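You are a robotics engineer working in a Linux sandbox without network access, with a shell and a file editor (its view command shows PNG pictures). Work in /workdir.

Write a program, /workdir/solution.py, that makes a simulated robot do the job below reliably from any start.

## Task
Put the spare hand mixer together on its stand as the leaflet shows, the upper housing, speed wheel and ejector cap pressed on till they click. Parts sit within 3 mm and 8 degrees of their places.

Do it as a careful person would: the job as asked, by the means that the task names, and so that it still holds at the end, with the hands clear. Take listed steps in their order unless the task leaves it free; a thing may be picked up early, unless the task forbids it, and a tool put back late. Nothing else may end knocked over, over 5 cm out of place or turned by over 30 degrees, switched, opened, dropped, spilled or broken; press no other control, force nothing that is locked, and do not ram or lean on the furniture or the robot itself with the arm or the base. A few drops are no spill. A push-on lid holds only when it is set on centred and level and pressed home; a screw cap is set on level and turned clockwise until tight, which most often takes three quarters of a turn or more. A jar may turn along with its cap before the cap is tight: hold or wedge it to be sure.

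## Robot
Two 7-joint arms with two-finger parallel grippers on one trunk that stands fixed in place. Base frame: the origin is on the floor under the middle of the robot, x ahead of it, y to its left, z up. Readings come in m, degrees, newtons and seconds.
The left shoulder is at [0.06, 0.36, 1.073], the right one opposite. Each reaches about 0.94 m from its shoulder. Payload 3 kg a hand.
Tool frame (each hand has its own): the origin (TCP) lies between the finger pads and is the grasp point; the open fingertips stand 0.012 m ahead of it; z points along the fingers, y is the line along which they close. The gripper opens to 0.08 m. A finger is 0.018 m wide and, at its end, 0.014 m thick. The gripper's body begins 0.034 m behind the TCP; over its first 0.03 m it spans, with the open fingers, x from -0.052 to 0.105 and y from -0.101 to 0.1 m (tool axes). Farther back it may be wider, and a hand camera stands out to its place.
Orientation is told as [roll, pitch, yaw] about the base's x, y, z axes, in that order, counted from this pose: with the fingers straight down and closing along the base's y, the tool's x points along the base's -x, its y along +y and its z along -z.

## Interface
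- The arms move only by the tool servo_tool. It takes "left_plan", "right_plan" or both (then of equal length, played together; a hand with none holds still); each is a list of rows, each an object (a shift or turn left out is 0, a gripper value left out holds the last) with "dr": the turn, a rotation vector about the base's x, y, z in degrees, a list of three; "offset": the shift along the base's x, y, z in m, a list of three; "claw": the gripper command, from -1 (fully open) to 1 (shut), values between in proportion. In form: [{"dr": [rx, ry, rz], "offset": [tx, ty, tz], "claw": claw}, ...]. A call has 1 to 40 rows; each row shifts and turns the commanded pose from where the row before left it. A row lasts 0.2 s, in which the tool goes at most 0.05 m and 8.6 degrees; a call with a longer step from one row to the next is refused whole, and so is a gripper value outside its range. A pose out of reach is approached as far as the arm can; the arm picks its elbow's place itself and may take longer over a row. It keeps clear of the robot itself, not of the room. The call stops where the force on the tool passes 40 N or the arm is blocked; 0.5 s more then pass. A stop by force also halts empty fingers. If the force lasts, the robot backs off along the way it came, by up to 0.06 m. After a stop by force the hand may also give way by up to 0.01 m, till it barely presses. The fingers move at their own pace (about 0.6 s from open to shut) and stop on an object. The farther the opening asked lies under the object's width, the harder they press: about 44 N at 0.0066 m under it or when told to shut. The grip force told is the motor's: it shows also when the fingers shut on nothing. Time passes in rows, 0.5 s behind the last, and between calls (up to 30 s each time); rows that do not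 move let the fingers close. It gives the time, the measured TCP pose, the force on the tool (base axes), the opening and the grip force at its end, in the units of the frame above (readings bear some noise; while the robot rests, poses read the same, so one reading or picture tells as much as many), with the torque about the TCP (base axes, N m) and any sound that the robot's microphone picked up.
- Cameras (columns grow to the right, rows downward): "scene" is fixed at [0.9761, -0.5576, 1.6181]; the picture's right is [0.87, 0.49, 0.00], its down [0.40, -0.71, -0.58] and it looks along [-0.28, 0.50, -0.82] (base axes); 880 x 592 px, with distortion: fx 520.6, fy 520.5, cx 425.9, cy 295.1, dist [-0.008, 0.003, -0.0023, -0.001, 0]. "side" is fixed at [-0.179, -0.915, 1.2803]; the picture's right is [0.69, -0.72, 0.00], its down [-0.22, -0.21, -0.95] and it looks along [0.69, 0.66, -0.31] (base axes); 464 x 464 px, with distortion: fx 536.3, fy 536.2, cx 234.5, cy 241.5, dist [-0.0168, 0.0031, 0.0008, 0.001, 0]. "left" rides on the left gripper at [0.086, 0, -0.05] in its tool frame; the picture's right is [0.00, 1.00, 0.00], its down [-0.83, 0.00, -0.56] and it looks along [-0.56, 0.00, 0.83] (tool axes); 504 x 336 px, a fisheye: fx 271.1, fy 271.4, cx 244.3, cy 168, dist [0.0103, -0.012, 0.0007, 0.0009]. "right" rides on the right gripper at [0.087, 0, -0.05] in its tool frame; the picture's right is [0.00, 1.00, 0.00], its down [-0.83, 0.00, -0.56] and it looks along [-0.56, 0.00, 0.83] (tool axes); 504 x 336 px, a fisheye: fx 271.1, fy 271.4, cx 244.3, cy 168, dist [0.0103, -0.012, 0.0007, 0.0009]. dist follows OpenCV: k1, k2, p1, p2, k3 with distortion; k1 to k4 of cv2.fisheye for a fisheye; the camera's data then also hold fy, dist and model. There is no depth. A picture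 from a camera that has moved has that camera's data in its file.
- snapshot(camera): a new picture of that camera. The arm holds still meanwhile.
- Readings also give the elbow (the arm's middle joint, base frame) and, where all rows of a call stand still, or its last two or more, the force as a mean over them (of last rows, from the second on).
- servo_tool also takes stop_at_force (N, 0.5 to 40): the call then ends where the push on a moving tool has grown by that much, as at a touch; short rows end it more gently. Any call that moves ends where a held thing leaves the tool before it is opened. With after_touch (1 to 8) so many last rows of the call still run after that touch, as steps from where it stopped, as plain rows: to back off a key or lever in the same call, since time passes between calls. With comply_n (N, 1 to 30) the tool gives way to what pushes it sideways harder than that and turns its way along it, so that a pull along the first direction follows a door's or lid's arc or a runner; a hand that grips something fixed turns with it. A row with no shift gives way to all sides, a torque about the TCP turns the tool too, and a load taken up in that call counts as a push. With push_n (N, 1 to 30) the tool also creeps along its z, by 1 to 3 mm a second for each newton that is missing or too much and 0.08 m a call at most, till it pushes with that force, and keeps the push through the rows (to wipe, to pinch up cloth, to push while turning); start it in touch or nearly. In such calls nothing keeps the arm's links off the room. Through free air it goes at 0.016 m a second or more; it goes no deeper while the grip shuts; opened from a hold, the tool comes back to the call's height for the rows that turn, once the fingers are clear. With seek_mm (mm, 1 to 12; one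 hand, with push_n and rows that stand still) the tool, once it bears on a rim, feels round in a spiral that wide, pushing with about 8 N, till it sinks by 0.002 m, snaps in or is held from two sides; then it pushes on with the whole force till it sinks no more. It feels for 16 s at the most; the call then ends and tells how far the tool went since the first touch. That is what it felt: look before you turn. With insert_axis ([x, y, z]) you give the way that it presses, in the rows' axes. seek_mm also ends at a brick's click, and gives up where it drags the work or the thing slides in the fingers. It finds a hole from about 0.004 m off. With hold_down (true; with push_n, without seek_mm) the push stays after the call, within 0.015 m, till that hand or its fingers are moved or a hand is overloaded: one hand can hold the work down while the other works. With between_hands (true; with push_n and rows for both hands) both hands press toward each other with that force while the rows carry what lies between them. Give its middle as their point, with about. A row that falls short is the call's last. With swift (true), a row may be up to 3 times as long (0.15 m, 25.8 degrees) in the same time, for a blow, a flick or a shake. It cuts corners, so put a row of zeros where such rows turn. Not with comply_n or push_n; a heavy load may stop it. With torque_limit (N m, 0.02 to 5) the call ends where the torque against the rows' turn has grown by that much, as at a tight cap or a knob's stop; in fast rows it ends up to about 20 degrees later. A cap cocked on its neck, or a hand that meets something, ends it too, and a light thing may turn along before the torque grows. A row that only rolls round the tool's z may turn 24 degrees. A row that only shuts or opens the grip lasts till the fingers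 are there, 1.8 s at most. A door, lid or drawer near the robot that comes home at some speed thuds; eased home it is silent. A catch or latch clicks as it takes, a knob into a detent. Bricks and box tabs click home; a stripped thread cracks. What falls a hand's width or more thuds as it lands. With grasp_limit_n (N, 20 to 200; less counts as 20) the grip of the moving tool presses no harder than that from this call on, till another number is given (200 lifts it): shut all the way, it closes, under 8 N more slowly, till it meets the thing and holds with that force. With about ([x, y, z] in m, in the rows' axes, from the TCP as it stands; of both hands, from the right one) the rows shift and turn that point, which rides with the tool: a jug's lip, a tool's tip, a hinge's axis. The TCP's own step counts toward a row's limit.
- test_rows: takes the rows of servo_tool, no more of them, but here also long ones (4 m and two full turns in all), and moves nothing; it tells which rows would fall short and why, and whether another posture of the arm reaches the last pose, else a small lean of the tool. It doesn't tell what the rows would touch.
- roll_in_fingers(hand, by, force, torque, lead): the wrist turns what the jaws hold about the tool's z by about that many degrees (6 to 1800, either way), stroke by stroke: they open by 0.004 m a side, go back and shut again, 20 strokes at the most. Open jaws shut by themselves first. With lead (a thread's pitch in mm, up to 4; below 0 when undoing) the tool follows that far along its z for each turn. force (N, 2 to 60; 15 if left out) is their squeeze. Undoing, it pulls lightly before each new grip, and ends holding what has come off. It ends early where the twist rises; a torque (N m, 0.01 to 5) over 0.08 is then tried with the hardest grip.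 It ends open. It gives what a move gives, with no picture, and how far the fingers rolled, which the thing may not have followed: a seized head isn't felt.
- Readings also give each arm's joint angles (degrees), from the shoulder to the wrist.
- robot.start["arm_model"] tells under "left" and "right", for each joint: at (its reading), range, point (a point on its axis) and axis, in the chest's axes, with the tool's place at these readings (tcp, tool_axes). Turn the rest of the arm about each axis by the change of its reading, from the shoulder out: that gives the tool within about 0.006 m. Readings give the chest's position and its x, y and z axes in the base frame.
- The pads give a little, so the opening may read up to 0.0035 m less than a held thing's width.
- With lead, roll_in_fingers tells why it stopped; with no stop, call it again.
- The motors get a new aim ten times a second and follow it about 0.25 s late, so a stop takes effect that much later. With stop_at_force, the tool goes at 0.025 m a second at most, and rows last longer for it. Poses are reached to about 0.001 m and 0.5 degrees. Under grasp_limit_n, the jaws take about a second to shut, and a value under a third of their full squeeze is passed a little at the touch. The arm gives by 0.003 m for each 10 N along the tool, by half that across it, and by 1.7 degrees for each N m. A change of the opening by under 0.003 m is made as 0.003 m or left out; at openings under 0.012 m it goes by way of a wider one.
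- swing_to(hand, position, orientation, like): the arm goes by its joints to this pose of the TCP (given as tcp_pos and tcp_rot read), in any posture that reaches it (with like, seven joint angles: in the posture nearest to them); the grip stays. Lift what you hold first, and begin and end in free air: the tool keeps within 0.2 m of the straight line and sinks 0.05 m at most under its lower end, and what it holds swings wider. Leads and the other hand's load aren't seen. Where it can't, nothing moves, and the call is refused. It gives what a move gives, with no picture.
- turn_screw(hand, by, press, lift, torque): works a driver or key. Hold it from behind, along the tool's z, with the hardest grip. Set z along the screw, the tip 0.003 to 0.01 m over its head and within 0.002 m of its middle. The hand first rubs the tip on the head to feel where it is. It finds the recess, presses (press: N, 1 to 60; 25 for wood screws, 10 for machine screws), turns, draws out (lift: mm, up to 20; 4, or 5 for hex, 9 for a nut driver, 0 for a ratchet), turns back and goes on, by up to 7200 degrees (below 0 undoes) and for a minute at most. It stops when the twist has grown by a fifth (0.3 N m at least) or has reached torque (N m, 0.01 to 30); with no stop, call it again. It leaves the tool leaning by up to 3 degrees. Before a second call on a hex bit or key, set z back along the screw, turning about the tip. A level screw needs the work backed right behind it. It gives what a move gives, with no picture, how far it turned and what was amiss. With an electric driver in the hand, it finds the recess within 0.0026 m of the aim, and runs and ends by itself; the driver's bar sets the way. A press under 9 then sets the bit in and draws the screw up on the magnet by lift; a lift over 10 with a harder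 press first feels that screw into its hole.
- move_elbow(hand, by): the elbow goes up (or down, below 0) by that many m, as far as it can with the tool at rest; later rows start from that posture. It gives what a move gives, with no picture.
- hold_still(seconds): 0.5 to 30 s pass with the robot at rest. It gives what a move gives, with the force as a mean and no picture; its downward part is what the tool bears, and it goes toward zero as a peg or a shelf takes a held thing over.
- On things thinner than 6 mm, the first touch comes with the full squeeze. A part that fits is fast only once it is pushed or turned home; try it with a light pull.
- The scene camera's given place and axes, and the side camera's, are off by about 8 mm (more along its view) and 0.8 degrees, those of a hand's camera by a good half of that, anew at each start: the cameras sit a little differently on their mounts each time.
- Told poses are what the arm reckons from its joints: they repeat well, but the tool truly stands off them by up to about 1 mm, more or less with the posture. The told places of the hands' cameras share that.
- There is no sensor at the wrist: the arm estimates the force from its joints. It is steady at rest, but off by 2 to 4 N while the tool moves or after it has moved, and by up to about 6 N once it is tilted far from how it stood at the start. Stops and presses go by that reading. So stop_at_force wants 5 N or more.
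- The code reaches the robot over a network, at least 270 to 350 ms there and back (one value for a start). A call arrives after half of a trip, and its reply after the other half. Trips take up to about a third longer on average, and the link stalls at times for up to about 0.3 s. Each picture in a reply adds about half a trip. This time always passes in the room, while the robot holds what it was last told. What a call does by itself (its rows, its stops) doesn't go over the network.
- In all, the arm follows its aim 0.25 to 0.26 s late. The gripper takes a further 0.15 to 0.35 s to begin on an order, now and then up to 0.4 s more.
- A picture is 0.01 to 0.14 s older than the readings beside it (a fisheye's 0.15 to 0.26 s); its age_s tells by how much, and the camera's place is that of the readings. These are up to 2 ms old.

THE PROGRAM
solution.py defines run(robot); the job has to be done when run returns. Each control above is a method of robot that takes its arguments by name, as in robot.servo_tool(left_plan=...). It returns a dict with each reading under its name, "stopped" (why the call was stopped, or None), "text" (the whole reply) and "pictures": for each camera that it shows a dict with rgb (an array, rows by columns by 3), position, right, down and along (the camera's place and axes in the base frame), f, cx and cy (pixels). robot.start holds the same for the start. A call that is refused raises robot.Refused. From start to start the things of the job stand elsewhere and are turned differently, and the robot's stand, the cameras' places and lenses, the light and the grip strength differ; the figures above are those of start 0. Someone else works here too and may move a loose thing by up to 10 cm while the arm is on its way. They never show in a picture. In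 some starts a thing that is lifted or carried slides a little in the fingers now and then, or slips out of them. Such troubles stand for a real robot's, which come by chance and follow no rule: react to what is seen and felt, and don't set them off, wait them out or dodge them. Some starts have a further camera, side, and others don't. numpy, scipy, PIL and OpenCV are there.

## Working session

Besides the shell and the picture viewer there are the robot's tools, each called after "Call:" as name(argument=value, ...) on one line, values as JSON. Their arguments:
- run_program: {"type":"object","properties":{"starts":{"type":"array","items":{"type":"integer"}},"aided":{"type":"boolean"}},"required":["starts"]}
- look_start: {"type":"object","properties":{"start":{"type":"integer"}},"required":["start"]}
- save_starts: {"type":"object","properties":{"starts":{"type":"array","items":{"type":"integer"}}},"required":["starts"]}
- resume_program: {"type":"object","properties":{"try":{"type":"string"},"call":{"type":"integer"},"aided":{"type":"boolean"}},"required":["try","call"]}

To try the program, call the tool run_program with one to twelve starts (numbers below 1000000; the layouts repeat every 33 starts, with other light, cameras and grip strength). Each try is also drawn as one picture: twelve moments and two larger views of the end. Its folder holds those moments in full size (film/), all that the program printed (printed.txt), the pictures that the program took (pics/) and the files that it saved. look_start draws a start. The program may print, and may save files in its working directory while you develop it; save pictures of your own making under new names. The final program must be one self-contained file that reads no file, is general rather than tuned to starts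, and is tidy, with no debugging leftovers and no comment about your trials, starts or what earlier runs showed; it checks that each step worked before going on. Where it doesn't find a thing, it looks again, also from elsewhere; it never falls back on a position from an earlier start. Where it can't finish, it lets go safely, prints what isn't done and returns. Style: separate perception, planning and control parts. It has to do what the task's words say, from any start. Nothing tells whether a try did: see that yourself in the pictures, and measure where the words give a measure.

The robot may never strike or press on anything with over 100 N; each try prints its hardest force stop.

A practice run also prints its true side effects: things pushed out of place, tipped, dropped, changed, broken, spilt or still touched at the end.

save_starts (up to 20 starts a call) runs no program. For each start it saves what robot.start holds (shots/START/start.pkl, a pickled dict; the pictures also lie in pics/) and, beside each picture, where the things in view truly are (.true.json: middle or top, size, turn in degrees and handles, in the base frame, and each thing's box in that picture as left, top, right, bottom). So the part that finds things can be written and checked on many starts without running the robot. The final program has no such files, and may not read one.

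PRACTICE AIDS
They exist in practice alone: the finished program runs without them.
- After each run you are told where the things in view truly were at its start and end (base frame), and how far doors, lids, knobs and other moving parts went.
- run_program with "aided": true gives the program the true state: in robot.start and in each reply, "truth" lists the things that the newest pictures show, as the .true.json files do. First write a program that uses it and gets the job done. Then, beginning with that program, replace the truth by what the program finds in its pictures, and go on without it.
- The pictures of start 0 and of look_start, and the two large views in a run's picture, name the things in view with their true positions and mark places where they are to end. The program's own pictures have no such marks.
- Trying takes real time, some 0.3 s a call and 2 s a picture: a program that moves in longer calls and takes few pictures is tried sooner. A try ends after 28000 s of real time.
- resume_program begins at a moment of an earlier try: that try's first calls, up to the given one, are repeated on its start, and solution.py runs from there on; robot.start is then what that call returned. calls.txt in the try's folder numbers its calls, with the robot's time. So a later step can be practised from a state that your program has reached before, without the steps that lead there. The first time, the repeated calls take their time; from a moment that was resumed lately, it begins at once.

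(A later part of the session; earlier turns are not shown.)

```bash
cd /workdir; wc -l src/*.py; cat mk; cat src/a_geometry.py src/b_mesh.py
```

```text
    99 src/a_geometry.py
   158 src/b_mesh.py
   224 src/c_shapes.py
   191 src/d_view.py
   135 src/e_fit.py
   170 src/f_find.py
   184 src/g_bench.py
   479 src/h_plan.py
   193 src/i_control.py
   341 src/j_job.py
  2174 total
#!/bin/bash
cd /workdir; (cat src/*.py exp/tail.py exp/cases.py; echo "hook_cases(open('cases.pkl','wb'))"; echo "OPT=dict($1)") > solution.py; python -m py_compile solution.py
"""Assembles the spare hand mixer on its stand, in the order of the leaflet.

Lengths are in mm and angles in degrees; poses are 4 x 4 matrices in the robot's base frame.
The file has five parts: geometry, part models, perception, planning and control.
"""
from functools import cached_property
from itertools import product
from operator import itemgetter
from typing import NamedTuple

import cv2
import numpy as np
from numpy.lib.stride_tricks import sliding_window_view
from scipy import ndimage
from scipy.spatial import KDTree
from scipy.spatial.transform import Rotation

# ======================================================================================
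# Geometry
# ======================================================================================

UP = np.array([0.0, 0.0, 1.0])
FINGERS_DOWN = np.diag([-1.0, 1.0, -1.0, 1.0])
worth = itemgetter(0)


def shift(x=0.0, y=0.0, z=0.0):
    pose = np.eye(4)
    pose[:3, 3] = x, y, z
    return pose


def turn(x=0.0, y=0.0, z=0.0):
    """The pose of a rotation vector."""
    pose = np.eye(4)
    pose[:3, :3] = Rotation.from_rotvec([x, y, z], degrees=True).as_matrix()
    return pose


def pointing(x, y, z, yaw=0.0, tilt=0.0):
    """A tool pose: fingers down, tilted about their closing line so that the camera sinks, then turned."""
    return shift(x, y, z) @ turn(z=yaw) @ turn(y=-tilt) @ FINGERS_DOWN


def inverse(pose):
    result = np.eye(4)
    result[:3, :3] = pose[:3, :3].T
    result[:3, 3] = -pose[:3, :3].T @ pose[:3, 3]
    return result


def apply(pose, points):
    return np.asarray(points, float) @ pose[:3, :3].T + pose[:3, 3]


def unit(vectors):
    vectors = np.asarray(vectors, float)
    return vectors / np.maximum(np.linalg.norm(vectors, axis=-1, keepdims=True), 1e-12)


def wrap(angle, period=360.0):
    return (angle + period / 2) % period - period / 2


def rotation_vector(matrix):
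    return Rotation.from_matrix(matrix[:3, :3]).as_rotvec(degrees=True)


def heading(pose):
    return np.degrees(np.arctan2(pose[1, 0], pose[0, 0]))


def upright(pose, z):
    """The pose stood straight, at the height z."""
    return shift(*pose[:2, 3], z) @ turn(z=heading(pose))


def angle_between(a, b):
    return np.degrees(np.arccos(np.clip(unit(a) @ unit(b), -1, 1)))


def lean(pose):
    return angle_between(pose[:3, 2], UP)


def distance(a, b):
    return np.linalg.norm(a[:3, 3] - b[:3, 3])


def nudged(pose, step):
    """The pose shifted by step[:3] and turned about its origin by step[3:], in the parent's axes."""
    result = turn(*step[3:]) @ pose
    result[:3, 3] = pose[:3, 3] + step[:3]
    return result


def difference(pose, reference):
    """The step that nudges the reference onto the pose."""
    return np.r_[pose[:3, 3] - reference[:3, 3], rotation_vector(pose[:3, :3] @ reference[:3, :3].T)]


# ======================================================================================
# Part models
# ======================================================================================


def circle(radius, z, count=20):
    angle = np.arange(count) * 2 * np.pi / count
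    return np.c_[radius * np.cos(angle), radius * np.sin(angle), np.full(count, z)]


def rectangle(length, width, z, corner=0.0):
    a, b = length / 2, width / 2
    if corner == 0:
        return np.array([[a, b, z], [-a, b, z], [-a, -b, z], [a, -b, z]], float)
    points = []
    for quarter, (sx, sy) in enumerate([(1, 1), (-1, 1), (-1, -1), (1, -1)]):
        for angle in np.radians(90 * quarter + np.array([0, 45, 90])):
            points.append([sx * (a - corner) + corner * np.cos(angle),
                           sy * (b - corner) + corner * np.sin(angle), z])
    return np.array(points)


def oval(a, b, z, power=4.0, count=48):
    """A superellipse with half axes a and b."""
    angle = np.arange(count) * 2 * np.pi / count
    c, s = np.cos(angle), np.sin(angle)
    radius = (np.abs(c) ** power + np.abs(s) ** power) ** (-1 / power)
    return np.c_[a * radius * c, b * radius * s, np.full(count, z)]


def thinned(points, cell):
    """The first of the points in each cell of a grid."""
    return points[np.unique(np.round(points / cell), axis=0, return_index=True)[1]]


class Shape:
    """A surface of quadrilaterals, with points along the edges that a camera may see."""

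    SHARP = np.cos(np.radians(50))

    def __init__(self, spacing=1.5):
        self.spacing = spacing
        self.quads = np.zeros((0, 4, 3))
        self.samples = np.zeros((0, 14))    # point, tangent, both faces' normals, crease and rim weight
        self.solids = []                    # the corners of each piece

    def loft(self, rings, at=np.eye(4), caps=(True, True), crease=1.0, rim=1.0):
        """Adds the skin over anticlockwise rings, listed up the outside and down the inside."""
        rings = apply(at, np.array(rings))
        after = np.roll(rings, -1, axis=1)
        quads = np.stack([rings[:-1], after[:-1], after[1:], rings[1:]], axis=2)
        normals = unit(np.cross(quads[:, :, 2] - quads[:, :, 0], quads[:, :, 3] - quads[:, :, 1]))
        axis = np.tile(at[:3, 2], (1, rings.shape[1], 1))
        below = np.concatenate([-axis if caps[0] else normals[:1], normals])
        above = np.concatenate([normals, axis if caps[1] else normals[-1:]])
        self.add_edges(rings, after, below, above, crease, rim)
        self.add_edges(rings[:-1], rings[1:], np.roll(normals, 1, axis=1), normals, crease, rim)
        faces = [self.quads, quads.reshape(-1, 4, 3)]
        for ring, capped in zip((rings[0][::-1], rings[-1]), caps):
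            if capped:
                faces.append(np.array([ring[[i, i + 1, -i - 2, -i - 1]] for i in range(len(ring) // 2 - 1)]))
        self.quads = np.concatenate(faces)
        self.solids.append(rings.reshape(-1, 3))
        return self

    def lathe(self, profile, at=np.eye(4), count=20, **options):
        return self.loft([circle(radius, z, count) for radius, z in profile], at, **options)

    def box(self, length, width, low, high, at=np.eye(4), fillet=0.0, **options):
        if fillet == 0:
            return self.loft([rectangle(length, width, z) for z in (low, high)], at, **options)
        steps = [(1.0, 0.0), (0.293, 0.293), (0.0, 1.0)]
        levels = [(inset, low + rise * fillet) for inset, rise in steps]
        levels += [(inset, high - rise * fillet) for inset, rise in steps[::-1]]
        return self.loft([rectangle(length - 2 * fillet * inset, width - 2 * fillet * inset, z,
                                    fillet * (1.01 - inset)) for inset, z in levels], at, **options)

    def outline(self, ring, at=np.eye(4), weight=1.0):
        """Adds a closed line that is drawn on a face whose normal is the z axis of at."""
        ring = apply(at, ring)
        normal = np.tile(at[:3, 2], (len(ring), 1))
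        self.add_edges(ring, np.roll(ring, -1, axis=0), normal, normal, weight, 0.0, drawn=True)
        return self

    def line(self, start, end, normal, weight=1.0):
        """Adds a straight line that is drawn on a face with this normal."""
        start, end, normal = (np.array(v, float) for v in (start, end, normal))
        self.add_edges(start, end, normal, normal, weight, 0.0, drawn=True)
        return self

    def add_edges(self, starts, ends, left, right, crease, rim, drawn=False):
        starts, ends, left, right = (v.reshape(-1, 3) for v in (starts, ends, left, right))
        sharp = drawn | (np.sum(left * right, axis=1) < self.SHARP)
        counts = np.maximum(1, np.round(np.linalg.norm(ends - starts, axis=1) / self.spacing)).astype(int)
        edge = np.repeat(np.arange(len(counts)), counts)
        along = (np.arange(len(edge)) - np.repeat(np.cumsum(counts) - counts, counts) + 0.5) / counts[edge]
        span = (ends - starts)[edge]
        share = np.minimum(1, np.linalg.norm(span, axis=1) / counts[edge] / self.spacing)
        self.samples = np.concatenate([self.samples, np.c_[
            starts[edge] + along[:, None] * span, unit(span), left[edge], right[edge],
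            crease * sharp[edge] * share, rim * share]])

    @cached_property
    def cloud(self):
        """Points on the surface: close together along the edges, wider apart on the faces."""
        points = [self.samples[:, :3], *self.solids]
        for a, b, c, d in self.quads:
            u, v = (np.linspace(0, 1, int(np.linalg.norm(side) / self.spacing / 3) + 2)[1:-1] for side in (b - a, d - a))
            near, far = a + np.outer(u, b - a), d + np.outer(u, c - d)
            points.append((near + v[:, None, None] * (far - near)).reshape(-1, 3))
        points = np.concatenate(points)
        return thinned(points[np.argsort(-points[:, 2])], 2.5)

    @cached_property
    def bounds(self):
        corners = np.concatenate(self.solids)
        return np.array([corners.min(axis=0), corners.max(axis=0)])

    @cached_property
    def middle(self):
        return self.bounds.mean(axis=0)

    @cached_property
    def radius(self):
        return np.linalg.norm(self.cloud - self.middle, axis=1).max()

    def spans(self, point):
        """Tells whether the point lies over or under this shape."""
        return bool(np.all((point[:2] > self.bounds[0, :2]) & (point[:2] < self.bounds[1, :2])))

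    def edges_seen_from(self, eye):
        """Points, tangents, weights and outward directions (zero at creases) of edges that face the eye."""
        point, tangent, left, right = (self.samples[:, i:i + 3] for i in (0, 3, 6, 9))
        a, b = (np.sum(normal * (eye - point), axis=1) > 0 for normal in (left, right))
        weight = np.where(a != b, self.samples[:, 13], self.samples[:, 12] * a)
        keep = weight > 0
        return point[keep], tangent[keep], weight[keep], ((left + right) * (a != b)[:, None])[keep]

    def hides(self, eye, points, slack=0.6):
        """Tells for each point whether this shape lies between it and the eye."""
        reach = np.linalg.norm(points - eye, axis=1)
        rays = ((points - eye) / reach[:, None]).astype(np.float32)
        if not np.any(np.linalg.norm(np.cross(rays, self.middle - eye), axis=1) < self.radius):
            return np.zeros(len(points), bool)
        quads = self.quads - eye
        normal = np.cross(quads[:, 2] - quads[:, 0], quads[:, 3] - quads[:, 1])
        height = np.sum(normal * quads.mean(axis=1), axis=1)
        quads, normal, height = quads[height < 0], normal[height < 0], height[height < 0]
        sides = np.cross(quads, np.roll(quads, -1, axis=1)).astype(np.float32)
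        inside = rays @ sides[:, 0].T <= 0
        for side in (1, 2, 3):
            inside &= rays @ sides[:, side].T <= 0
        ray, face = np.nonzero(inside)
        slope = np.sum(rays[ray] * normal[face], axis=1)
        hit = (slope < 0) & (height[face] > slope * (reach[ray] - slack))
        return np.bincount(ray[hit], minlength=len(points)) > 0
```

```bash
cd /workdir; cat src/c_shapes.py src/d_view.py
```

```text
# Each shape stands on its origin. The mixer's front, where the beaters go in, is toward -x.

def stand_shape():
    shape = Shape(2.5).box(256, 112, 1, 20, fillet=2.5, crease=0)
    shape.loft([oval(95, 44, 20), oval(97, 46, 28), oval(95, 44, 28), oval(93, 42, 20)],
               shift(-16), caps=(False, False))
    for y in (-28, 28):
        at = shift(102, y)
        shape.lathe([(9, 20), (9, 45.6), (5.4, 45.6), (3.5, 43.6), (3.5, 20)], at, caps=(False, False))
        shape.outline(circle(3.5, 43.6), at).outline(circle(9, 20), at)
    return shape


def board_shape():
    shape = Shape(2.5).box(220, 130, 0, 7.5, fillet=1, crease=0)
    for x in (-70, 10):
        shape.lathe([(7, 7.5), (7, 33.3)], shift(x, 35.5)).outline(circle(7, 7.5), shift(x, 35.5))
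    for x in (-25, 35):
        shape.lathe([(7, 7.5), (7, 18)], shift(x, -40), crease=0, rim=0)
    return shape


def lower_housing_shape():
    wall = [(89.5, 38.5, 0), (92.3, 41.2, 3), (92.3, 41.2, 27.6), (88.6, 37.7, 27.9), (88.6, 37.7, 31.5),
            (87.9, 36.5, 33.8), (86, 34.9, 33.8), (86, 34.9, 26), (89, 38, 24), (89, 38, 4)]
    shape = Shape(2.0).loft([oval(*level) for level in wall], caps=(True, False))
    for y in (-17.5, 17.5):
        shape.lathe([(7.9, 4), (7.9, 16.8), (4.3, 16.8), (4.3, 4)], shift(-50, y), caps=(False, False))
    for x, y, length, width, top in ((0, 0, 33.4, 51.4, 14.7), (74, 0, 19.2, 33.4, 15.6),
                                     (33.5, -19.5, 19.4, 21.4, 14.7), (33.5, 19.5, 19.4, 21.4, 14.7)):
        flaps = [(4, 4), (0, top), (3.4, top), (6.4, 4)]
        shape.loft([rectangle(length - less, width - less, z) for less, z in flaps], shift(x, y),
                   caps=(False, False), crease=0.5, rim=0.5)
    return shape


def upper_housing_shape():
    dome = [(0, 0, 0), (0.3, 0.4, 20), (2.6, 3.2, 34), (10.3, 9.5, 44), (22, 17, 48.5)]
    shape = Shape(2.0).loft([oval(92.2 - a, 41.2 - b, z, 4.15) for a, b, z in dome])

    def side(inset, y):
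        bend = [[47 + (18.5 - inset) * np.cos(a), 74.9 + (18.5 - inset) * np.sin(a), y]
                for a in np.radians([20, 37, 55, 72, 90])]
        front, top, under = inset - 70, 93.4 - inset, 71 + inset
        return np.array([[66.5 - inset, under, y], *bend, [front + 3.6, top, y], [front, top - 3.6, y],
                         [front, under + 1, y], [front + 1, under, y]])

    shape.loft([side(3.6, -12.9), side(0, -9.3), side(0, 9.3), side(3.6, 12.9)], turn(x=90), crease=0)
    for length, foot, head in ((26.5, -56.75, -56.75), (24, 59, 53.5)):
        shape.loft([rectangle(length, 25.8, z, 6) + [x, 0, 0] for x, z in ((foot, 45.5), (head, 75))], crease=0)
    for x, radius, top in ((-56, 3.9, 102.7), (-20, 2.85, 101.8)):
        shape.lathe([(radius, 93.4), (radius, top - 1), (radius - 1, top)], shift(x), crease=3, rim=3)
        shape.outline(circle(radius, 93.4), shift(x), weight=3)
    return shape


def motor_shape():
    shape, axis = Shape(1.5).box(26, 44, 0, 36, fillet=2.5, crease=0), shift(z=18) @ turn(y=90)
    for x in (-18.1, 18.1):
        shape.box(9.7, 32.2, 13.3, 32.7, shift(x), fillet=3.8, crease=0)
    for radius, start, end in ((2.4, -66.3, -23), (6.8, 25, 39.7), (2.2, 39.7, 58), (16.2, 58, 59.6)):
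        shape.lathe([(radius, start), (radius, end)], axis)
    for angle in range(0, 180, 30):
        shape.box(32.4, 1, 48, 58, axis @ turn(z=angle), crease=0, rim=0)
    return shape


def wheel_shape():
    return Shape(1.0).lathe([(4, 0), (4, 12), (14.4, 12), (14.4, 19.6), (6.5, 19.6), (6.5, 31), (4, 31),
                             (4, 41.8), (2.2, 43.6)], count=24)


def brush_shape():
    shape = Shape(1.0).box(12, 14, 0, 36, fillet=1, crease=0)
    for side in (-90, 90):
        shape.outline(rectangle(6.2, 8.4, 7), shift(z=17.7) @ turn(x=side))
    return shape


def switch_shape():
    return Shape(1.0).box(12, 26, 0, 33.6, crease=0.3).box(6, 7.8, 33.6, 38.8).outline(rectangle(6, 7.8, 33.6))


def yoke_shape():
    shape = Shape(1.0).box(18, 56, 0, 8.3).lathe([(3.45, 8), (3.45, 22.2), (1.7, 24)])
    for y in (-17.5, 17.5):
        shape.outline(circle(4.8, 0), shift(0, y, 8.3)).outline(circle(4.8, 0), shift(y=y) @ turn(x=180))
    return shape


def spring_shape():
    shape = Shape(0.7).lathe([(6.3, 0), (6.5, 0.8), (6.5, 15), (6.3, 15.8)], crease=0)
    for z in (1.55, 3.5, 5.1, 7.1, 8.7, 10.7, 12.3, 14.25):
        ring = circle(6.4, z, 20)
        for start, end in zip(ring, np.roll(ring, -1, axis=0)):
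            shape.line(start, end, unit((start + end) * [1, 1, 0]), weight=0.3)
    return shape


def cap_shape():
    shape = Shape(0.8).lathe([(8.9, 0), (8.9, 14.3), (7.8, 15.3), (5.75, 16.5), (2.9, 17.6)], crease=0)
    return shape.outline(circle(4.6, 0), turn(x=180), weight=3)


def speed_wheel_shape():
    shape = Shape(0.8).lathe([(10.6, 0), (10.6, 12), (9, 13.5)], crease=0)
    return shape.outline(circle(4, 0), turn(x=180), weight=3)


def beater_shape():
    shape = Shape(1.5).lathe([(3, 0), (3, 74)], count=12, crease=2, rim=2)
    loop = np.array([[21.3 * np.sin(a), 0, 106 - 34.3 * np.cos(a)] for a in np.radians(np.arange(0, 361, 30))])
    for quarter in (turn(), turn(z=90)):
        for start, end in zip(loop, loop[1:]):
            run = end - start
            at = quarter @ shift(*start) @ turn(y=np.degrees(np.arctan2(run[0], run[2])))
            shape.lathe([(1.5, 0), (1.5, np.linalg.norm(run))], at, count=6, caps=(False, False), crease=0, rim=0.5)
    return shape


def finger_shape():
    """A finger in the tool frame, with its pad's face at y = 0; only the pad's outline is looked for."""
    shape = Shape(0.7).loft([rectangle(16, 14, z) for z in (-5.4, 9.45)], shift(y=7), crease=0, rim=0)
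    shape.loft([rectangle(21, 14, -34) + [0, 20, 0], rectangle(18, 7, -5.7) + [0, 11.5, 0]], crease=0, rim=0)
    for x in (-8.6, 8.6):
        face = [np.sign(x), 0, 0]
        shape.line([x, 1.2, 9.75], [x, 8.5, 9.75], face).line([x, 9.35, -4.7], [x, 9.3, 8.75], face)
        shape.line([-x, 1, -5.7], [-x, 7.05, -5.7], face).line([0.85 * x, 8.1, -5.7], [-0.85 * x, 8.05, -5.7], face)
    return shape


def leaflet_shape():
    return Shape(5.0).loft([rectangle(420, 3, 0), rectangle(420, 3, 257) + [0, 149, 0]])


# Colours are ranges of log(red / green), log(blue / green) and log(brightness), less those of the table top.
GREEN = ((-0.90, -0.25), (-0.10, 0.20), (-2.5, 0.4))
LIGHT_BLUE = ((-0.50, -0.25), (0.30, 0.48), (-0.7, 0.3))
DARK_BLUE = ((-0.90, -0.20), (0.47, 1.00), (-2.0, 0.1))
RED = ((0.38, 1.40), (-0.20, 0.25), (-2.0, 0.3))
COPPER = ((0.29, 0.90), (-1.80, -0.20), (-1.8, 0.5))
BRASS = ((0.09, 0.34), (-1.80, -0.30), (-1.8, 0.6))
YELLOW = ((-0.10, 0.12), (-1.00, -0.20), (-1.5, 0.5))
GREY = ((-0.22, -0.01), (0.07, 0.33), (-1.6, -0.15))
BLACK = ((-0.15, 0.12), (-0.08, 0.28), (-2.8, -0.75))
WHITE = ((-0.14, -0.02), (0.05, 0.23), (-0.4, 0.9))
STEEL = ((-0.27, -0.02), (0.04, 0.31), (-1.8, 0.9))


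class Kind:
    """A kind of thing and how to know it. Its first colour is the one that it is searched by."""

    def __init__(self, name, shape, colours, period=360, twin=None, flips=False, rests=(0, 90), topples=0.92):
        self.name, self.shape, self.colours = name, shape, colours
        self.rests = rests      # the leans at which it can be put on a table
        self.flips = flips      # whether it has nearly the same outline upside down
        self.topples = topples  # how readily it comes to lie on its side, from 0 to 1
        self.period = period    # the turn about z after which it is the same; 0 if it is round
        self.spins = [turn(z=angle) for angle in range(0, 360, period or 15)]
        self.look_alikes = [np.eye(4)]
        if twin:                # a turn about its middle after which it has nearly the same outline
            self.look_alikes.append(shift(*shape.middle) @ turn(z=twin) @ shift(*-shape.middle))

    def offset(self, pose, reference):
        """How far apart two poses are, in mm and in degrees, where turns that change nothing do not count."""
        local = inverse(reference) @ pose
        twist = wrap(heading(local), self.period) if self.period else 0.0
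        return np.linalg.norm(apply(local, self.shape.middle) - self.shape.middle), np.hypot(lean(local), twist)

    def laid(self, pose, level=0.0):
        """The pose raised or lowered until the thing touches the level."""
        return shift(z=level - apply(pose, self.shape.cloud)[:, 2].min()) @ pose

    def ways_to_lie(self):
        """A pose on the height 0 for each side that the thing may come to rest on."""
        sides = np.arange(0, max(self.period, 1), np.clip(self.period / 2, 1, 90))
        return [self.laid(turn(y=rest) @ turn(z=side)) for rest in self.rests for side in (sides if rest % 180 else [0])]

    def odds(self, pose):
        """How likely the thing is to rest at this lean, against standing upright."""
        return self.topples ** (lean(pose) / 90)

    def alike(self, pose, reference):
        far, angle = self.offset(pose, reference)
        return far < 0.2 * self.shape.radius and angle < 300 / self.shape.radius


LEAFLET = Kind("leaflet", leaflet_shape(), [WHITE])
BOARD = Kind("drying board", board_shape(), [LIGHT_BLUE], twin=180)
STAND = Kind("stand", stand_shape(), [GREY, BLACK], twin=180)
LOWER = Kind("lower housing", lower_housing_shape(), [GREEN], twin=180, rests=(0,), topples=0.6)
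MOTOR = Kind("motor", motor_shape(), [COPPER, GREY, WHITE, BLACK], twin=180, flips=True, topples=0.85)
WHEEL = Kind("worm wheel", wheel_shape(), [YELLOW], 0, flips=True, rests=(0, 49, 115))
BRUSH = Kind("brush holder", brush_shape(), [BRASS], 180, twin=90)
SWITCH = Kind("speed switch", switch_shape(), [BLACK, RED], 180, twin=90, flips=True)
YOKE = Kind("ejector yoke", yoke_shape(), [DARK_BLUE], 180)
SPRING = Kind("ejector spring", spring_shape(), [STEEL], 0, topples=1)
UPPER = Kind("upper housing", upper_housing_shape(), [WHITE, GREY], twin=180, rests=(0,), topples=0.8)
CAP = Kind("ejector cap", cap_shape(), [RED], 0, flips=True)
DIAL = Kind("speed wheel", speed_wheel_shape(), [GREY, BLACK], 0, flips=True)
BEATER = Kind("beater", beater_shape(), [STEEL], 90, rests=(82,), topples=1)
FINGER = Kind("finger", finger_shape(), [BLACK])

BOARD_WARE = (BEATER, WHEEL, SPRING)
BOARD_TOP = 8.0
BOARD_SOCKETS = [(-70, 35.5, BOARD_TOP), (10, 35.5, BOARD_TOP)]

TABLE_HEIGHT = 740.0                            # a first guess, which the survey corrects
WORK_AREA = np.array([[545, -680], [1060, 480]])

# How far a pose may be off: along and about x, y and z of its frame.
RESTING = (20, 20, 0.1, 0.1, 0.1, 20)
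LEANING = (20, 20, 0.1, 1, 1, 20)
SETTLED = (2, 2, 0.1, 0.05, 0.05, 2)
SEATED = (2, 2, 1, 2, 2, 3)
TUMBLED = (5, 5, 5, 15, 15, 15)

# The same for a thing in the fingers: z is up and y the line along which they close.
GRIPPED = (1.5, 0.3, 0.3, 0.3, 0.5, 0.5)
SNATCHED = (2, 0.5, 1, 2, 3, 2)
SAGGED = (0.5, 0.3, 3, 0.3, 1, 0.5)
SWUNG = (1.5, 0.5, 3, 1, 4, 1)


class Body:
    """A thing with a pose and a belief about it, in the base frame or on a carrier: a hand or another body."""

    def __init__(self, kind, pose, carrier=None, spread=RESTING):
        self.kind, self.pose, self.carrier = kind, pose, carrier
        self.height = None      # of its origin in its frame, if it is known to stand upright there
        self.strayed = False    # whether it had to be searched for
        self.believe(spread)

    def stand_at(self, height):
        self.height = height
        self.pose = self.resting_pose()
        return self

    def resting_pose(self):
        return self.pose if self.height is None else upright(self.pose, self.height)

    def believe(self, spread):
        self.prior, self.spread = self.pose, np.array(spread, float)
        return self

    @property
    def held(self):
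        return isinstance(self.carrier, str)

    def frame(self, tools=None):
        if isinstance(self.carrier, Body):
            return self.carrier.placed(tools)
        return np.eye(4) if self.carrier is None else tools[self.carrier]

    def placed(self, tools=None):
        return self.frame(tools) @ self.pose

    def centre(self, tools=None):
        return apply(self.placed(tools), self.kind.shape.middle)


# ======================================================================================
# Perception
# ======================================================================================

GAMMA = 1.6
MARGIN = 64     # the widest search in a picture, in pixels
SWAY = (0.4, 0.4, 0.1, 0.01, 0.01, 0.01)


def camera_pose(picture):
    pose = shift(*1000 * np.array(picture["position"]))
    pose[:3, :3] = Rotation.from_matrix(np.array([picture[k] for k in ("right", "down", "along")]).T).as_matrix()
    return pose


def sample(image, pixels):
    """The image's values at a two-dimensional array of pixels."""
    pixels = pixels.astype(np.float32)
    return cv2.remap(image, pixels[..., 0], pixels[..., 1], cv2.INTER_LINEAR, borderMode=cv2.BORDER_REPLICATE)


class Camera(Body):
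    """A camera's place on its hand or in the room, and the tint that the table top has in its pictures."""

    def __init__(self, picture, hand=None, tool=np.eye(4)):
        self.told = inverse(tool) @ camera_pose(picture)
        self.table_tint = None
        super().__init__(None, self.told, hand, (5, 5, 5, 0.5, 0.5, 0.5))


class View:
    """One picture, with its camera and the poses of both tools at the time."""

    def __init__(self, picture, camera, tools, opening=None):
        self.camera, self.tools = camera, dict(tools)
        self.sway = Body(None, np.eye(4), camera, SWAY)     # how the arm was off for this picture
        self.size = np.array(picture["rgb"].shape[1::-1])
        self.focal = np.array([picture["f"], picture.get("fy", picture["f"])])
        self.centre = np.array([picture["cx"], picture["cy"]])
        self.fisheye = picture.get("model") == "fisheye"
        self.dist = np.array(picture.get("dist", [0.0] * 5), float)
        rgb = picture["rgb"].astype(np.float32)
        self.smooth = cv2.GaussianBlur(rgb, (0, 0), 0.7)
        self.light = cv2.GaussianBlur((rgb / 255) ** GAMMA, (0, 0), 0.7)
        self.grain = max(0.8, float(np.percentile(np.linalg.norm(np.diff(self.smooth, axis=1), axis=2), 35)))
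        self.fingers, self.masks = [], {}
        if camera.carrier:
            self.tools[camera.carrier] = camera_pose(picture) @ inverse(camera.told)
            self.fingers = [Body(FINGER, turn(z=a) @ shift(y=opening / 2), camera.carrier) for a in (0, 180)]

    @property
    def pose(self):
        return self.sway.placed(self.tools)

    @property
    def eye(self):
        return self.pose[:3, 3]

    def project(self, points):
        local = apply(inverse(self.pose), points)
        flat, depth, k = local[..., :2], local[..., 2:], self.dist
        if self.fisheye:
            radius = np.maximum(np.linalg.norm(flat, axis=-1, keepdims=True), 1e-9)
            angle = np.minimum(np.arctan2(radius, depth), 1.5)
            flat = flat / radius * angle * np.polyval([k[3], k[2], k[1], k[0], 1], angle ** 2)
        else:
            flat = np.clip(flat / np.maximum(depth, 1.0), -2, 2)
            square = np.sum(flat ** 2, axis=-1, keepdims=True)
            cross = 2 * flat[..., :1] * flat[..., 1:]
            flat = (flat * np.polyval([k[4], k[1], k[0], 1], square)
                    + cross * k[[2, 3]] + (square + 2 * flat ** 2) * k[[3, 2]])
        return flat * self.focal + self.centre

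    def rays(self, pixels):
        flat, k = (np.asarray(pixels, float) - self.centre) / self.focal, self.dist
        if self.fisheye:
            bent = np.maximum(np.linalg.norm(flat, axis=-1, keepdims=True), 1e-9)
            angle = bent
            for _ in range(3):
                angle = bent / np.polyval([k[3], k[2], k[1], k[0], 1], angle ** 2)
            local = np.concatenate([flat / bent * np.sin(angle), np.cos(angle)], axis=-1)
        else:
            flat = flat / np.polyval([k[4], k[1], k[0], 1], np.sum(flat ** 2, axis=-1, keepdims=True))
            local = unit(np.concatenate([flat, np.ones_like(flat[..., :1])], axis=-1))
        return local @ self.pose[:3, :3].T

    def on_level(self, pixels, z):
        """Where the rays through these pixels meet the height z."""
        rays = self.rays(pixels)
        return self.eye + rays * (z - self.eye[2]) / np.minimum(rays[..., 2:], -1e-3)

    def shows(self, pixels, border=3):
        inside = np.all((pixels >= border) & (pixels <= self.size - 1 - border), axis=-1)
        return inside & (np.linalg.norm((pixels - self.centre) / self.focal, axis=-1) < 1.0)

    def scale(self, point):
        """Pixels for each mm at this point."""
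        return self.focal[0] / np.linalg.norm(point - self.eye)

    def over_table(self, z):
        """The pixels whose rays meet the height z over the work area."""
        pixels = np.dstack(np.meshgrid(*map(np.arange, self.size)))
        points = self.on_level(pixels, z)[..., :2]
        return np.all((points > WORK_AREA[0]) & (points < WORK_AREA[1]), axis=2) & self.shows(pixels)

    def covered(self, bodies):
        """The pixels that these bodies take up."""
        mask = np.zeros(self.size[::-1], np.uint8)
        for body in bodies:
            pose = body.placed(self.tools)
            for solid in body.kind.shape.solids:
                cv2.fillConvexPoly(mask, cv2.convexHull(self.project(apply(pose, solid)).round().astype(np.int32)), 1)
        return mask

    @cached_property
    def ridges(self):
        """For each of eight directions, how surely each pixel lies on an edge across that direction."""
        dx, dy = (cv2.Sobel(self.smooth, cv2.CV_32F, *order) / (8 * self.grain) for order in ((1, 0), (0, 1)))
        xx, xy, yy = (np.sum(a * b, axis=2) for a, b in ((dx, dx), (dx, dy), (dy, dy)))
        maps = []
        for angle in np.arange(8) * np.pi / 8:
            c, s = float(np.cos(angle)), float(np.sin(angle))
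            square = np.maximum(c * c * xx + 2 * c * s * xy + s * s * yy, 0)
            crest = np.maximum(np.sqrt(square) - cv2.GaussianBlur(np.sqrt(square), (0, 0), 2.5), 0)
            value = crest ** 2 / (crest ** 2 + 2) * (square / (xx + yy + 1e-6)) ** 3
            maps.append(np.pad(cv2.GaussianBlur(value, (0, 0), 0.8), MARGIN))
        return np.array(maps)

    def plain_tints(self):
        red, green, blue = np.moveaxis(np.log(self.smooth + 4), 2, 0)
        return np.dstack([red - green, blue - green, np.log(self.smooth.mean(axis=2) + 4)])

    def learn_table(self):
        """Takes the table top's tint for this camera from this picture, which has to show much of it."""
        self.camera.table_tint = np.median(self.plain_tints()[self.over_table(TABLE_HEIGHT)], axis=0)

    @cached_property
    def tints(self):
        """Each pixel's colour against that of the table top, which cancels the light and the camera's cast."""
        tints, table = self.plain_tints(), self.camera.table_tint.copy()
        bare = np.all(np.abs(tints[..., :2] - table[:2]) < 0.03, axis=2)
        if bare.mean() > 0.03:
            table[2] = np.median(tints[bare, 2])
        return tints - table

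    def coloured(self, colours):
        """The pixels that have one of these colours."""
        key = tuple(colours)
        if key not in self.masks:
            ranges = [cv2.inRange(self.tints, *np.array(colour).T) for colour in colours]
            self.masks[key] = (np.max(ranges, axis=0) > 0).astype(np.float32)
        return self.masks[key]
```

```bash
cd /workdir; cat src/e_fit.py src/f_find.py
```

```text
class Edges:
    """The edges of a body that a view shows, and where the picture has them."""

    def __init__(self, view, body, others=(), most=3000):
        self.view, self.body = view, body
        pose, shape = body.placed(view.tools), body.kind.shape
        facing = shape.edges_seen_from(apply(inverse(pose), view.eye))
        points, tangents, weights, outward = (values[::len(values) // most + 1] for values in facing)
        keep = ~shape.hides(apply(inverse(pose), view.eye), points)
        whole = weights[keep].sum()
        keep &= view.shows(view.project(apply(pose, points)))
        for blocker in (*others, *view.fingers):
            if blocker is not body:
                back = inverse(blocker.placed(view.tools))
                keep[keep] = ~blocker.kind.shape.hides(apply(back, view.eye), apply(back @ pose, points[keep]))
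        self.points, self.in_sight = points[keep], weights[keep].sum() / (whole + 1e-9)
        world = apply(pose, self.points)
        self.pixels = view.project(world)
        run = view.project(world + 0.5 * tangents[keep] @ pose[:3, :3].T) - self.pixels
        self.weights = weights[keep] * np.minimum(1, np.linalg.norm(run, axis=1) * shape.spacing / 1.5)
        self.along = unit(run)
        self.across = self.along[:, ::-1] * [1, -1]
        out = view.project(world + 0.5 * outward[keep] @ pose[:3, :3].T) - self.pixels
        self.inward = -self.across * np.sign(np.sum(out * self.across, axis=1, keepdims=True))
        self.found, self.trust = np.zeros(len(world)), np.zeros(len(world))

    def mean(self, values):
        return np.tensordot(self.weights.astype(np.float32), values, 1) / (self.weights.sum() + 1e-3)

    def strengths(self, offsets):
        """How sharply the colour changes across each edge point, at these offsets in pixels."""
        ends = np.r_[offsets - 0.25, offsets[-1] + 0.25]
        line = self.pixels[:, None] + ends[None, :, None] * self.across[:, None]
        profile = sum(sample(self.view.light, line + k * self.along[:, None]) for k in (-1.2, 0, 1.2)) / 3
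        gain = 255 / GAMMA * (profile.mean(axis=1, keepdims=True) + 0.005) ** (1 / GAMMA - 1)
        return np.linalg.norm(np.diff(profile, axis=1) * gain, axis=2) * 2 / self.view.grain

    def match(self, reach):
        """Picks the likeliest picture edge within reach pixels of each point."""
        if len(self.points):
            offsets = np.arange(-np.ceil(reach) - 0.5, np.ceil(reach) + 0.75, 0.5)
            strength = self.strengths(offsets)
            before, middle, after = strength[:, :-2], strength[:, 1:-1], strength[:, 2:]
            crest = (middle >= before) & (middle > after)
            value = crest * middle ** 2 / (middle ** 2 + 25) * middle ** 0.25
            best = np.argmax(value * np.exp(-(offsets[1:-1] / reach) ** 2), axis=1)
            a, b, c, crest = (v[np.arange(len(best)), best] for v in (before, middle, after, crest))
            self.found = offsets[1:-1][best] + 0.25 * crest * (a - c) / np.minimum(a - 2 * b + c, -1e-6)
            self.trust = crest * b ** 2 / (b ** 2 + 25)
        return self

    def assume(self, pixel_shift):
        self.found, self.trust = self.across @ pixel_shift, np.ones(len(self.points))
        return self

    def scores(self, reach, by_colour=True):
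        """The evidence for the edges, and for the body's colour inside them, under each shift of the picture."""
        def windows(image, pixels, *layer):
            column, row = (np.round(pixels).astype(int) + MARGIN - reach).T
            return sliding_window_view(image, (2 * reach + 1,) * 2, axis=(-2, -1))[(*layer, row, column)]

        direction = np.round(np.arctan2(self.across[:, 1], self.across[:, 0]) / np.pi * 8).astype(int) % 8
        scores = self.mean(windows(self.view.ridges, self.pixels, direction))
        if by_colour:
            mask = np.pad(self.view.coloured(self.body.kind.colours), MARGIN)
            inside, outside = (self.mean(windows(mask, self.pixels + k * self.inward)) for k in (2, -2))
            scores = scores + 0.4 * inside - 0.2 * outside
        return scores

    def misses(self):
        """The distances in pixels to the matched edges, the points, and the distances' slopes by them."""
        world = apply(self.body.placed(self.view.tools), self.points)
        moved = self.view.project(world + np.r_[np.zeros((1, 3)), 0.1 * np.eye(3)][:, None])
        offset = np.sum((moved - self.pixels) * self.across, axis=2)
        return offset[0] - self.found, world, (offset[1:] - offset[0]).T / 0.1

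    def support(self):
        """The share of the edges that the picture confirms."""
        self.match(2)
        return float(self.mean(self.trust * np.exp(-(self.found / 1.2) ** 2)))

    def likeness(self):
        """From 0 to 1: how well the picture shows this body here, by its edges and its colours."""
        colours, rim = self.body.kind.colours, self.inward.any(axis=1)
        if self.weights.sum() < 5 or not rim.any():
            return 0.0
        if STEEL in colours:
            return self.support()
        inside, outside = (sample(self.view.coloured(colours), (self.pixels + k * self.inward)[None])[0]
                           for k in (2, -4))
        within = self.view.covered([self.body])
        beyond = rim & (sample(within, (self.pixels - 4 * self.inward)[None])[0] == 0)
        spill = outside[beyond].mean() if beyond.any() else 0.0
        return float(self.support() * min(1.0, self.mean(inside) / 0.6) * min(1.0, 1.3 - spill))


def pose_slopes(slopes, points, body, tools):
    """The slopes of picture distances by a shift and a turn of the body in its frame."""
    origin, axes = body.placed(tools)[:3, 3], body.frame(tools)[:3, :3]
    return np.c_[slopes @ axes, np.radians(np.cross(points - origin, slopes)) @ axes]


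def solve(matched, unknowns, tolerance=100.0):
    """Moves the unknown bodies and cameras so that the edges come to lie where they were found."""
    slot = {unknown: slice(6 * i, 6 * i + 6) for i, unknown in enumerate(unknowns)}
    firmness = np.concatenate([unknown.spread ** -2 for unknown in unknowns])
    for _ in range(3):
        normal = np.diag(firmness)
        pull = firmness * np.concatenate([difference(u.prior, u.pose) for u in unknowns])
        for edges in matched:
            miss, world, slopes = edges.misses()
            jacobian = np.zeros((len(miss), len(pull)))
            for unknown, sign in ((edges.body, 1), (edges.body.carrier, 1), (edges.view.camera, -1), (edges.view.sway, -1)):
                if unknown in slot:
                    jacobian[:, slot[unknown]] = sign * pose_slopes(slopes, world, unknown, edges.view.tools)
            weight = edges.weights * edges.trust / (1 + (miss / tolerance) ** 2) ** 2
            normal += jacobian.T @ (jacobian * weight[:, None])
            pull -= jacobian.T @ (weight * miss)
        step = np.linalg.solve(normal, pull)
        for unknown in unknowns:
            unknown.pose = nudged(unknown.pose, step[slot[unknown]])


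def fit(sightings, unknowns, others=(), reaches=(4, 3, 2, 2)):
    """Matches and solves the (view, body) sightings in turn, each time within fewer pixels."""
    for reach in reaches:
        solve([Edges(view, body, others).match(reach) for view, body in sightings], unknowns, 0.35 * reach)


def peak(scores):
    """The shift at which a square of scores is highest, and that score."""
    row, column = np.unravel_index(np.argmax(scores), scores.shape)
    return np.array([column, row]) - len(scores) // 2, scores[row, column]


def find_mount(view):
    """Finds how a hand's camera sits on its mount, from the two finger pads in its picture."""
    camera, reach, guesses = view.camera, 45, []
    for along in range(-15, 16, 3):
        camera.pose = camera.told @ shift(z=along)
        pads = [Edges(view, finger) for finger in view.fingers]
        scores = [pad.scores(reach, by_colour=False) for pad in pads]
        guesses.append((*peak(sum(ndimage.maximum_filter(s, 5) for s in scores)), camera.pose, pads, scores))
    common, _, camera.pose, pads, scores = max(guesses, key=lambda guess: guess[1])
    column, row = common + reach
    for pad, score in zip(pads, scores):
        pad.assume(common + peak(np.pad(score, 3)[row:row + 7, column:column + 7])[0])
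    solve(pads, [camera])
    fit([(view, finger) for finger in view.fingers], [camera])
    return min(Edges(view, finger).support() for finger in view.fingers)


def aligned(view, body, others, reach):
    """The score and the edges of the body under the best shift of the picture by up to reach mm."""
    edges = Edges(view, body, others, most=400)
    pixels = int(np.clip(reach * view.scale(body.centre(view.tools)), 2, MARGIN - 4))
    offset, score = peak(edges.scores(pixels, by_colour=STEEL not in body.kind.colours))
    return score * min(1, 2 * edges.in_sight), edges.assume(offset)


def converge(views, body, others, reach):
    """Shifts the body by up to reach along each axis to where the views agree with it best, and tells the score."""
    steps = np.stack(np.meshgrid(*(np.linspace(-r, r, 2 * int(r / 1.5) + 1) for r in reach)), axis=-1).reshape(-1, 3)
    total, centre = 0.0, body.centre()
    for view in views:
        edges, shifts = Edges(view, body, others, most=150), view.project(centre + steps) - view.project(centre)
        pixels = int(min(np.abs(shifts).max() + 2, MARGIN - 4))
        scores = ndimage.maximum_filter(edges.scores(pixels, by_colour=STEEL not in body.kind.colours), 4)
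        column, row = np.clip(np.round(shifts).astype(int) + pixels, 0, 2 * pixels).T
        total = total + scores[row, column] * min(1, 2 * edges.in_sight) / len(views)
    total -= 0.01 * np.sum((steps / reach) ** 2, axis=1)
    body.pose = body.prior = shift(*steps[np.argmax(total)]) @ body.pose
    return total.max()


def match_all(views, body, others):
    """Fits the body to several views, each of which may be a little off, and tells how like it is."""
    unknowns = [body, *(view.sway for view in views)]
    solve([aligned(view, body, others, 2)[1] for view in views], unknowns)
    fit([(view, body) for view in views], unknowns, others, (4, 3, 2, 2))
    value = likeness(views, body, others)
    for view in views:
        value *= np.exp(-np.sum(view.sway.pose[:3, 3] ** 2) / 200)
        view.sway.pose = np.eye(4)
    return value


def likeness(views, body, others):
    """How well the views show the body where it is believed to be; nearer and freer views count more."""
    seen = [Edges(view, body, others) for view in views]
    weights = np.array([edges.weights.sum() * edges.in_sight + 1e-6 for edges in seen])
    sight = min(1, 3 * max(edges.in_sight for edges in seen))
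    return sight * float(weights @ [edges.likeness() for edges in seen] / weights.sum())


def best_match(view, body, poses, others, reach, keep=3):
    """Tries the body at these poses, each within reach mm, refines the best and tells how like it is."""
    tried = []
    for body.pose in poses:
        tried.append((*aligned(view, body, others, reach), body.pose))
    results = []
    for _, edges, pose in sorted(tried, key=lambda t: -t[0])[:keep]:
        body.pose = body.prior = pose
        solve([edges], [body])
        fit([(view, body)], [body], others)
        results.append((likeness([view], body, others), body.pose, pose))
    value, body.pose, body.prior = max(results, key=lambda result: result[0])
    return value


def colour_spots(view, kind, level, others):
    """Where patches of the kind's colour and size lie over the table, the clearest first."""
    shape, cell = kind.shape, 2.0
    ground = np.meshgrid(*(np.arange(low, high, cell) for low, high in WORK_AREA.T))
    points = np.dstack([*ground, np.full_like(ground[0], level + min(0.6 * shape.bounds[1, 2], 40))])
    pixels = view.project(points)
    free = 1 - cv2.dilate(view.covered([*others, *view.fingers]), np.ones((5, 5), np.uint8))
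    mask = sample(view.coloured(kind.colours[:1]) * free, pixels) * view.shows(pixels)
    width = (12 if kind is MOTOR else min(0.4 * shape.radius, 60)) / cell
    narrow, wide = (cv2.GaussianBlur(mask, (0, 0), k * width, borderType=cv2.BORDER_CONSTANT) for k in (1, 2))
    response = narrow - 0.8 * wide
    peaks = (response == ndimage.maximum_filter(response, int(3 * width) + 1)) & (response > 0.02)
    return list(points[peaks][np.argsort(-response[peaks])])


def distinct(kind, poses):
    """The poses without those that are much like an earlier one."""
    kept = []
    for pose in poses:
        if not any(kind.alike(pose, other) for other in kept):
            kept.append(pose)
    return kept


def swivelled(kind, rest, spots, level):
    """The poses of a thing that rests on the level in this way, at each spot and turned every way."""
    shape, poses = kind.shape, []
    for yaw in np.arange(0, max(kind.period, 1) if lean(rest) < 1 else 360, np.clip(600 / shape.radius, 6, 20)):
        pose = shift(z=level) @ turn(z=yaw) @ rest
        poses += [shift(*spot[:2] - apply(pose, shape.middle)[:2]) @ pose for spot in spots]
    return poses


def variations(kind, pose, random):
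    """The pose turned about the thing's middle: far about each of its axes, and a little in any way."""
    turns = [*(axis * angle for axis in np.eye(3)[:3 if kind.period else 2] for angle in (-90, -45, -20, 20, 45, 90, 180)),
             *random.normal(size=(8, 3)) * 200 / kind.shape.radius]
    return [pose @ shift(*kind.shape.middle) @ turn(*vector) @ shift(*-kind.shape.middle) for vector in turns]


def recognise(view, kind, spots, level, others):
    """The thing of this kind that best fits one of the spots, standing on the level."""
    poses = swivelled(kind, np.eye(4), spots, level)
    if kind is LEAFLET:
        poses = [pose for pose in poses if pose[0, 1] > 0.7]    # its page faces the robot
    body = Body(kind, np.eye(4), spread=LEANING if kind is BEATER else RESTING)
    return body if poses and best_match(view, body, poses, others, 6 + 0.3 * kind.shape.radius, 5) > 0.2 else None


class ColourVolume:
    """A grid in a box of space that tells where all the views show one of some colours."""

    def __init__(self, views, colours, others, level, low, high, cell):
        self.low, self.cell = np.maximum(low, [*WORK_AREA[0], level - 2 * cell]), cell
        grid = np.stack(np.meshgrid(*map(np.arange, self.low, high, [cell] * 3), indexing="ij"), axis=-1)
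        votes = voters = 0
        for view in views:
            mask = view.coloured(colours)
            rivals = [body for body in others if np.sum(view.covered([body]) * (mask - 0.25)) > 0]
            free = 1 - cv2.dilate(view.covered(rivals + view.fingers), np.ones((5, 5), np.uint8))
            free = (free * view.over_table(level)).astype(np.float32)
            pixels = view.project(grid.reshape(-1, grid.shape[2], 3))
            seen = sample(free, pixels) * view.shows(pixels)
            votes, voters = votes + seen * sample(mask, pixels), voters + seen
        self.values = (votes / np.maximum(voters, 1.7)).reshape(grid.shape[:3]) ** 2
        self.values[grid[..., 2] < level - cell] = 0

    def blurred(self, width):
        return ndimage.gaussian_filter(self.values, width / self.cell, mode="constant")

    def spots(self, width):
        """The middles of the patches of about this width, the clearest first."""
        response = self.blurred(width) - self.blurred(2.5 * width)
        peaks = response == ndimage.maximum_filter(response, int(5 * width / self.cell) | 1)
        peaks &= response > max(0.004, 0.15 * response.max())
        return list(self.low + self.cell * np.argwhere(peaks)[np.argsort(-response[peaks])])

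    def poses(self, shape, spot, chains=64):
        """Poses near the spot in which the shape lies best within the colour, the best first."""
        random, middle = np.random.default_rng(0), shape.cloud.mean(axis=0)
        points = random.permutation(shape.cloud)[:200] - middle
        turns, places = np.tile(np.eye(3), (chains, 1, 1)), np.tile(spot, (chains, 1))
        for width in np.geomspace(3, 0.03, 20):
            values = self.blurred(max(0.6 * self.cell, 0.15 * shape.radius * min(width, 0.6)))
            steps = random.normal(size=(chains, 80, 6)) * width * (np.arange(80) > 0)[:, None]
            twists = Rotation.from_rotvec(steps[..., 3:].reshape(-1, 3)).as_matrix().reshape(chains, 80, 3, 3)
            turns, places = twists @ turns[:, None], places[:, None] + steps[..., :3] * shape.radius * 0.4 / (1 + width)
            cells = (points @ turns.transpose(0, 1, 3, 2) + places[:, :, None] - self.low) / self.cell
            scores = ndimage.map_coordinates(values, cells.reshape(-1, 3).T, order=1).reshape(chains, 80, -1).mean(axis=2)
            turns, places, scores = (v[np.arange(chains), scores.argmax(axis=1)] for v in (turns, places, scores))
        poses = np.tile(np.eye(4), (chains, 1, 1))
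        poses[:, :3, :3], poses[:, :3, 3] = turns, places - turns @ middle
        return [poses[i] for i in np.argsort(-scores) if scores[i] > 0.75 * scores.max()]
```

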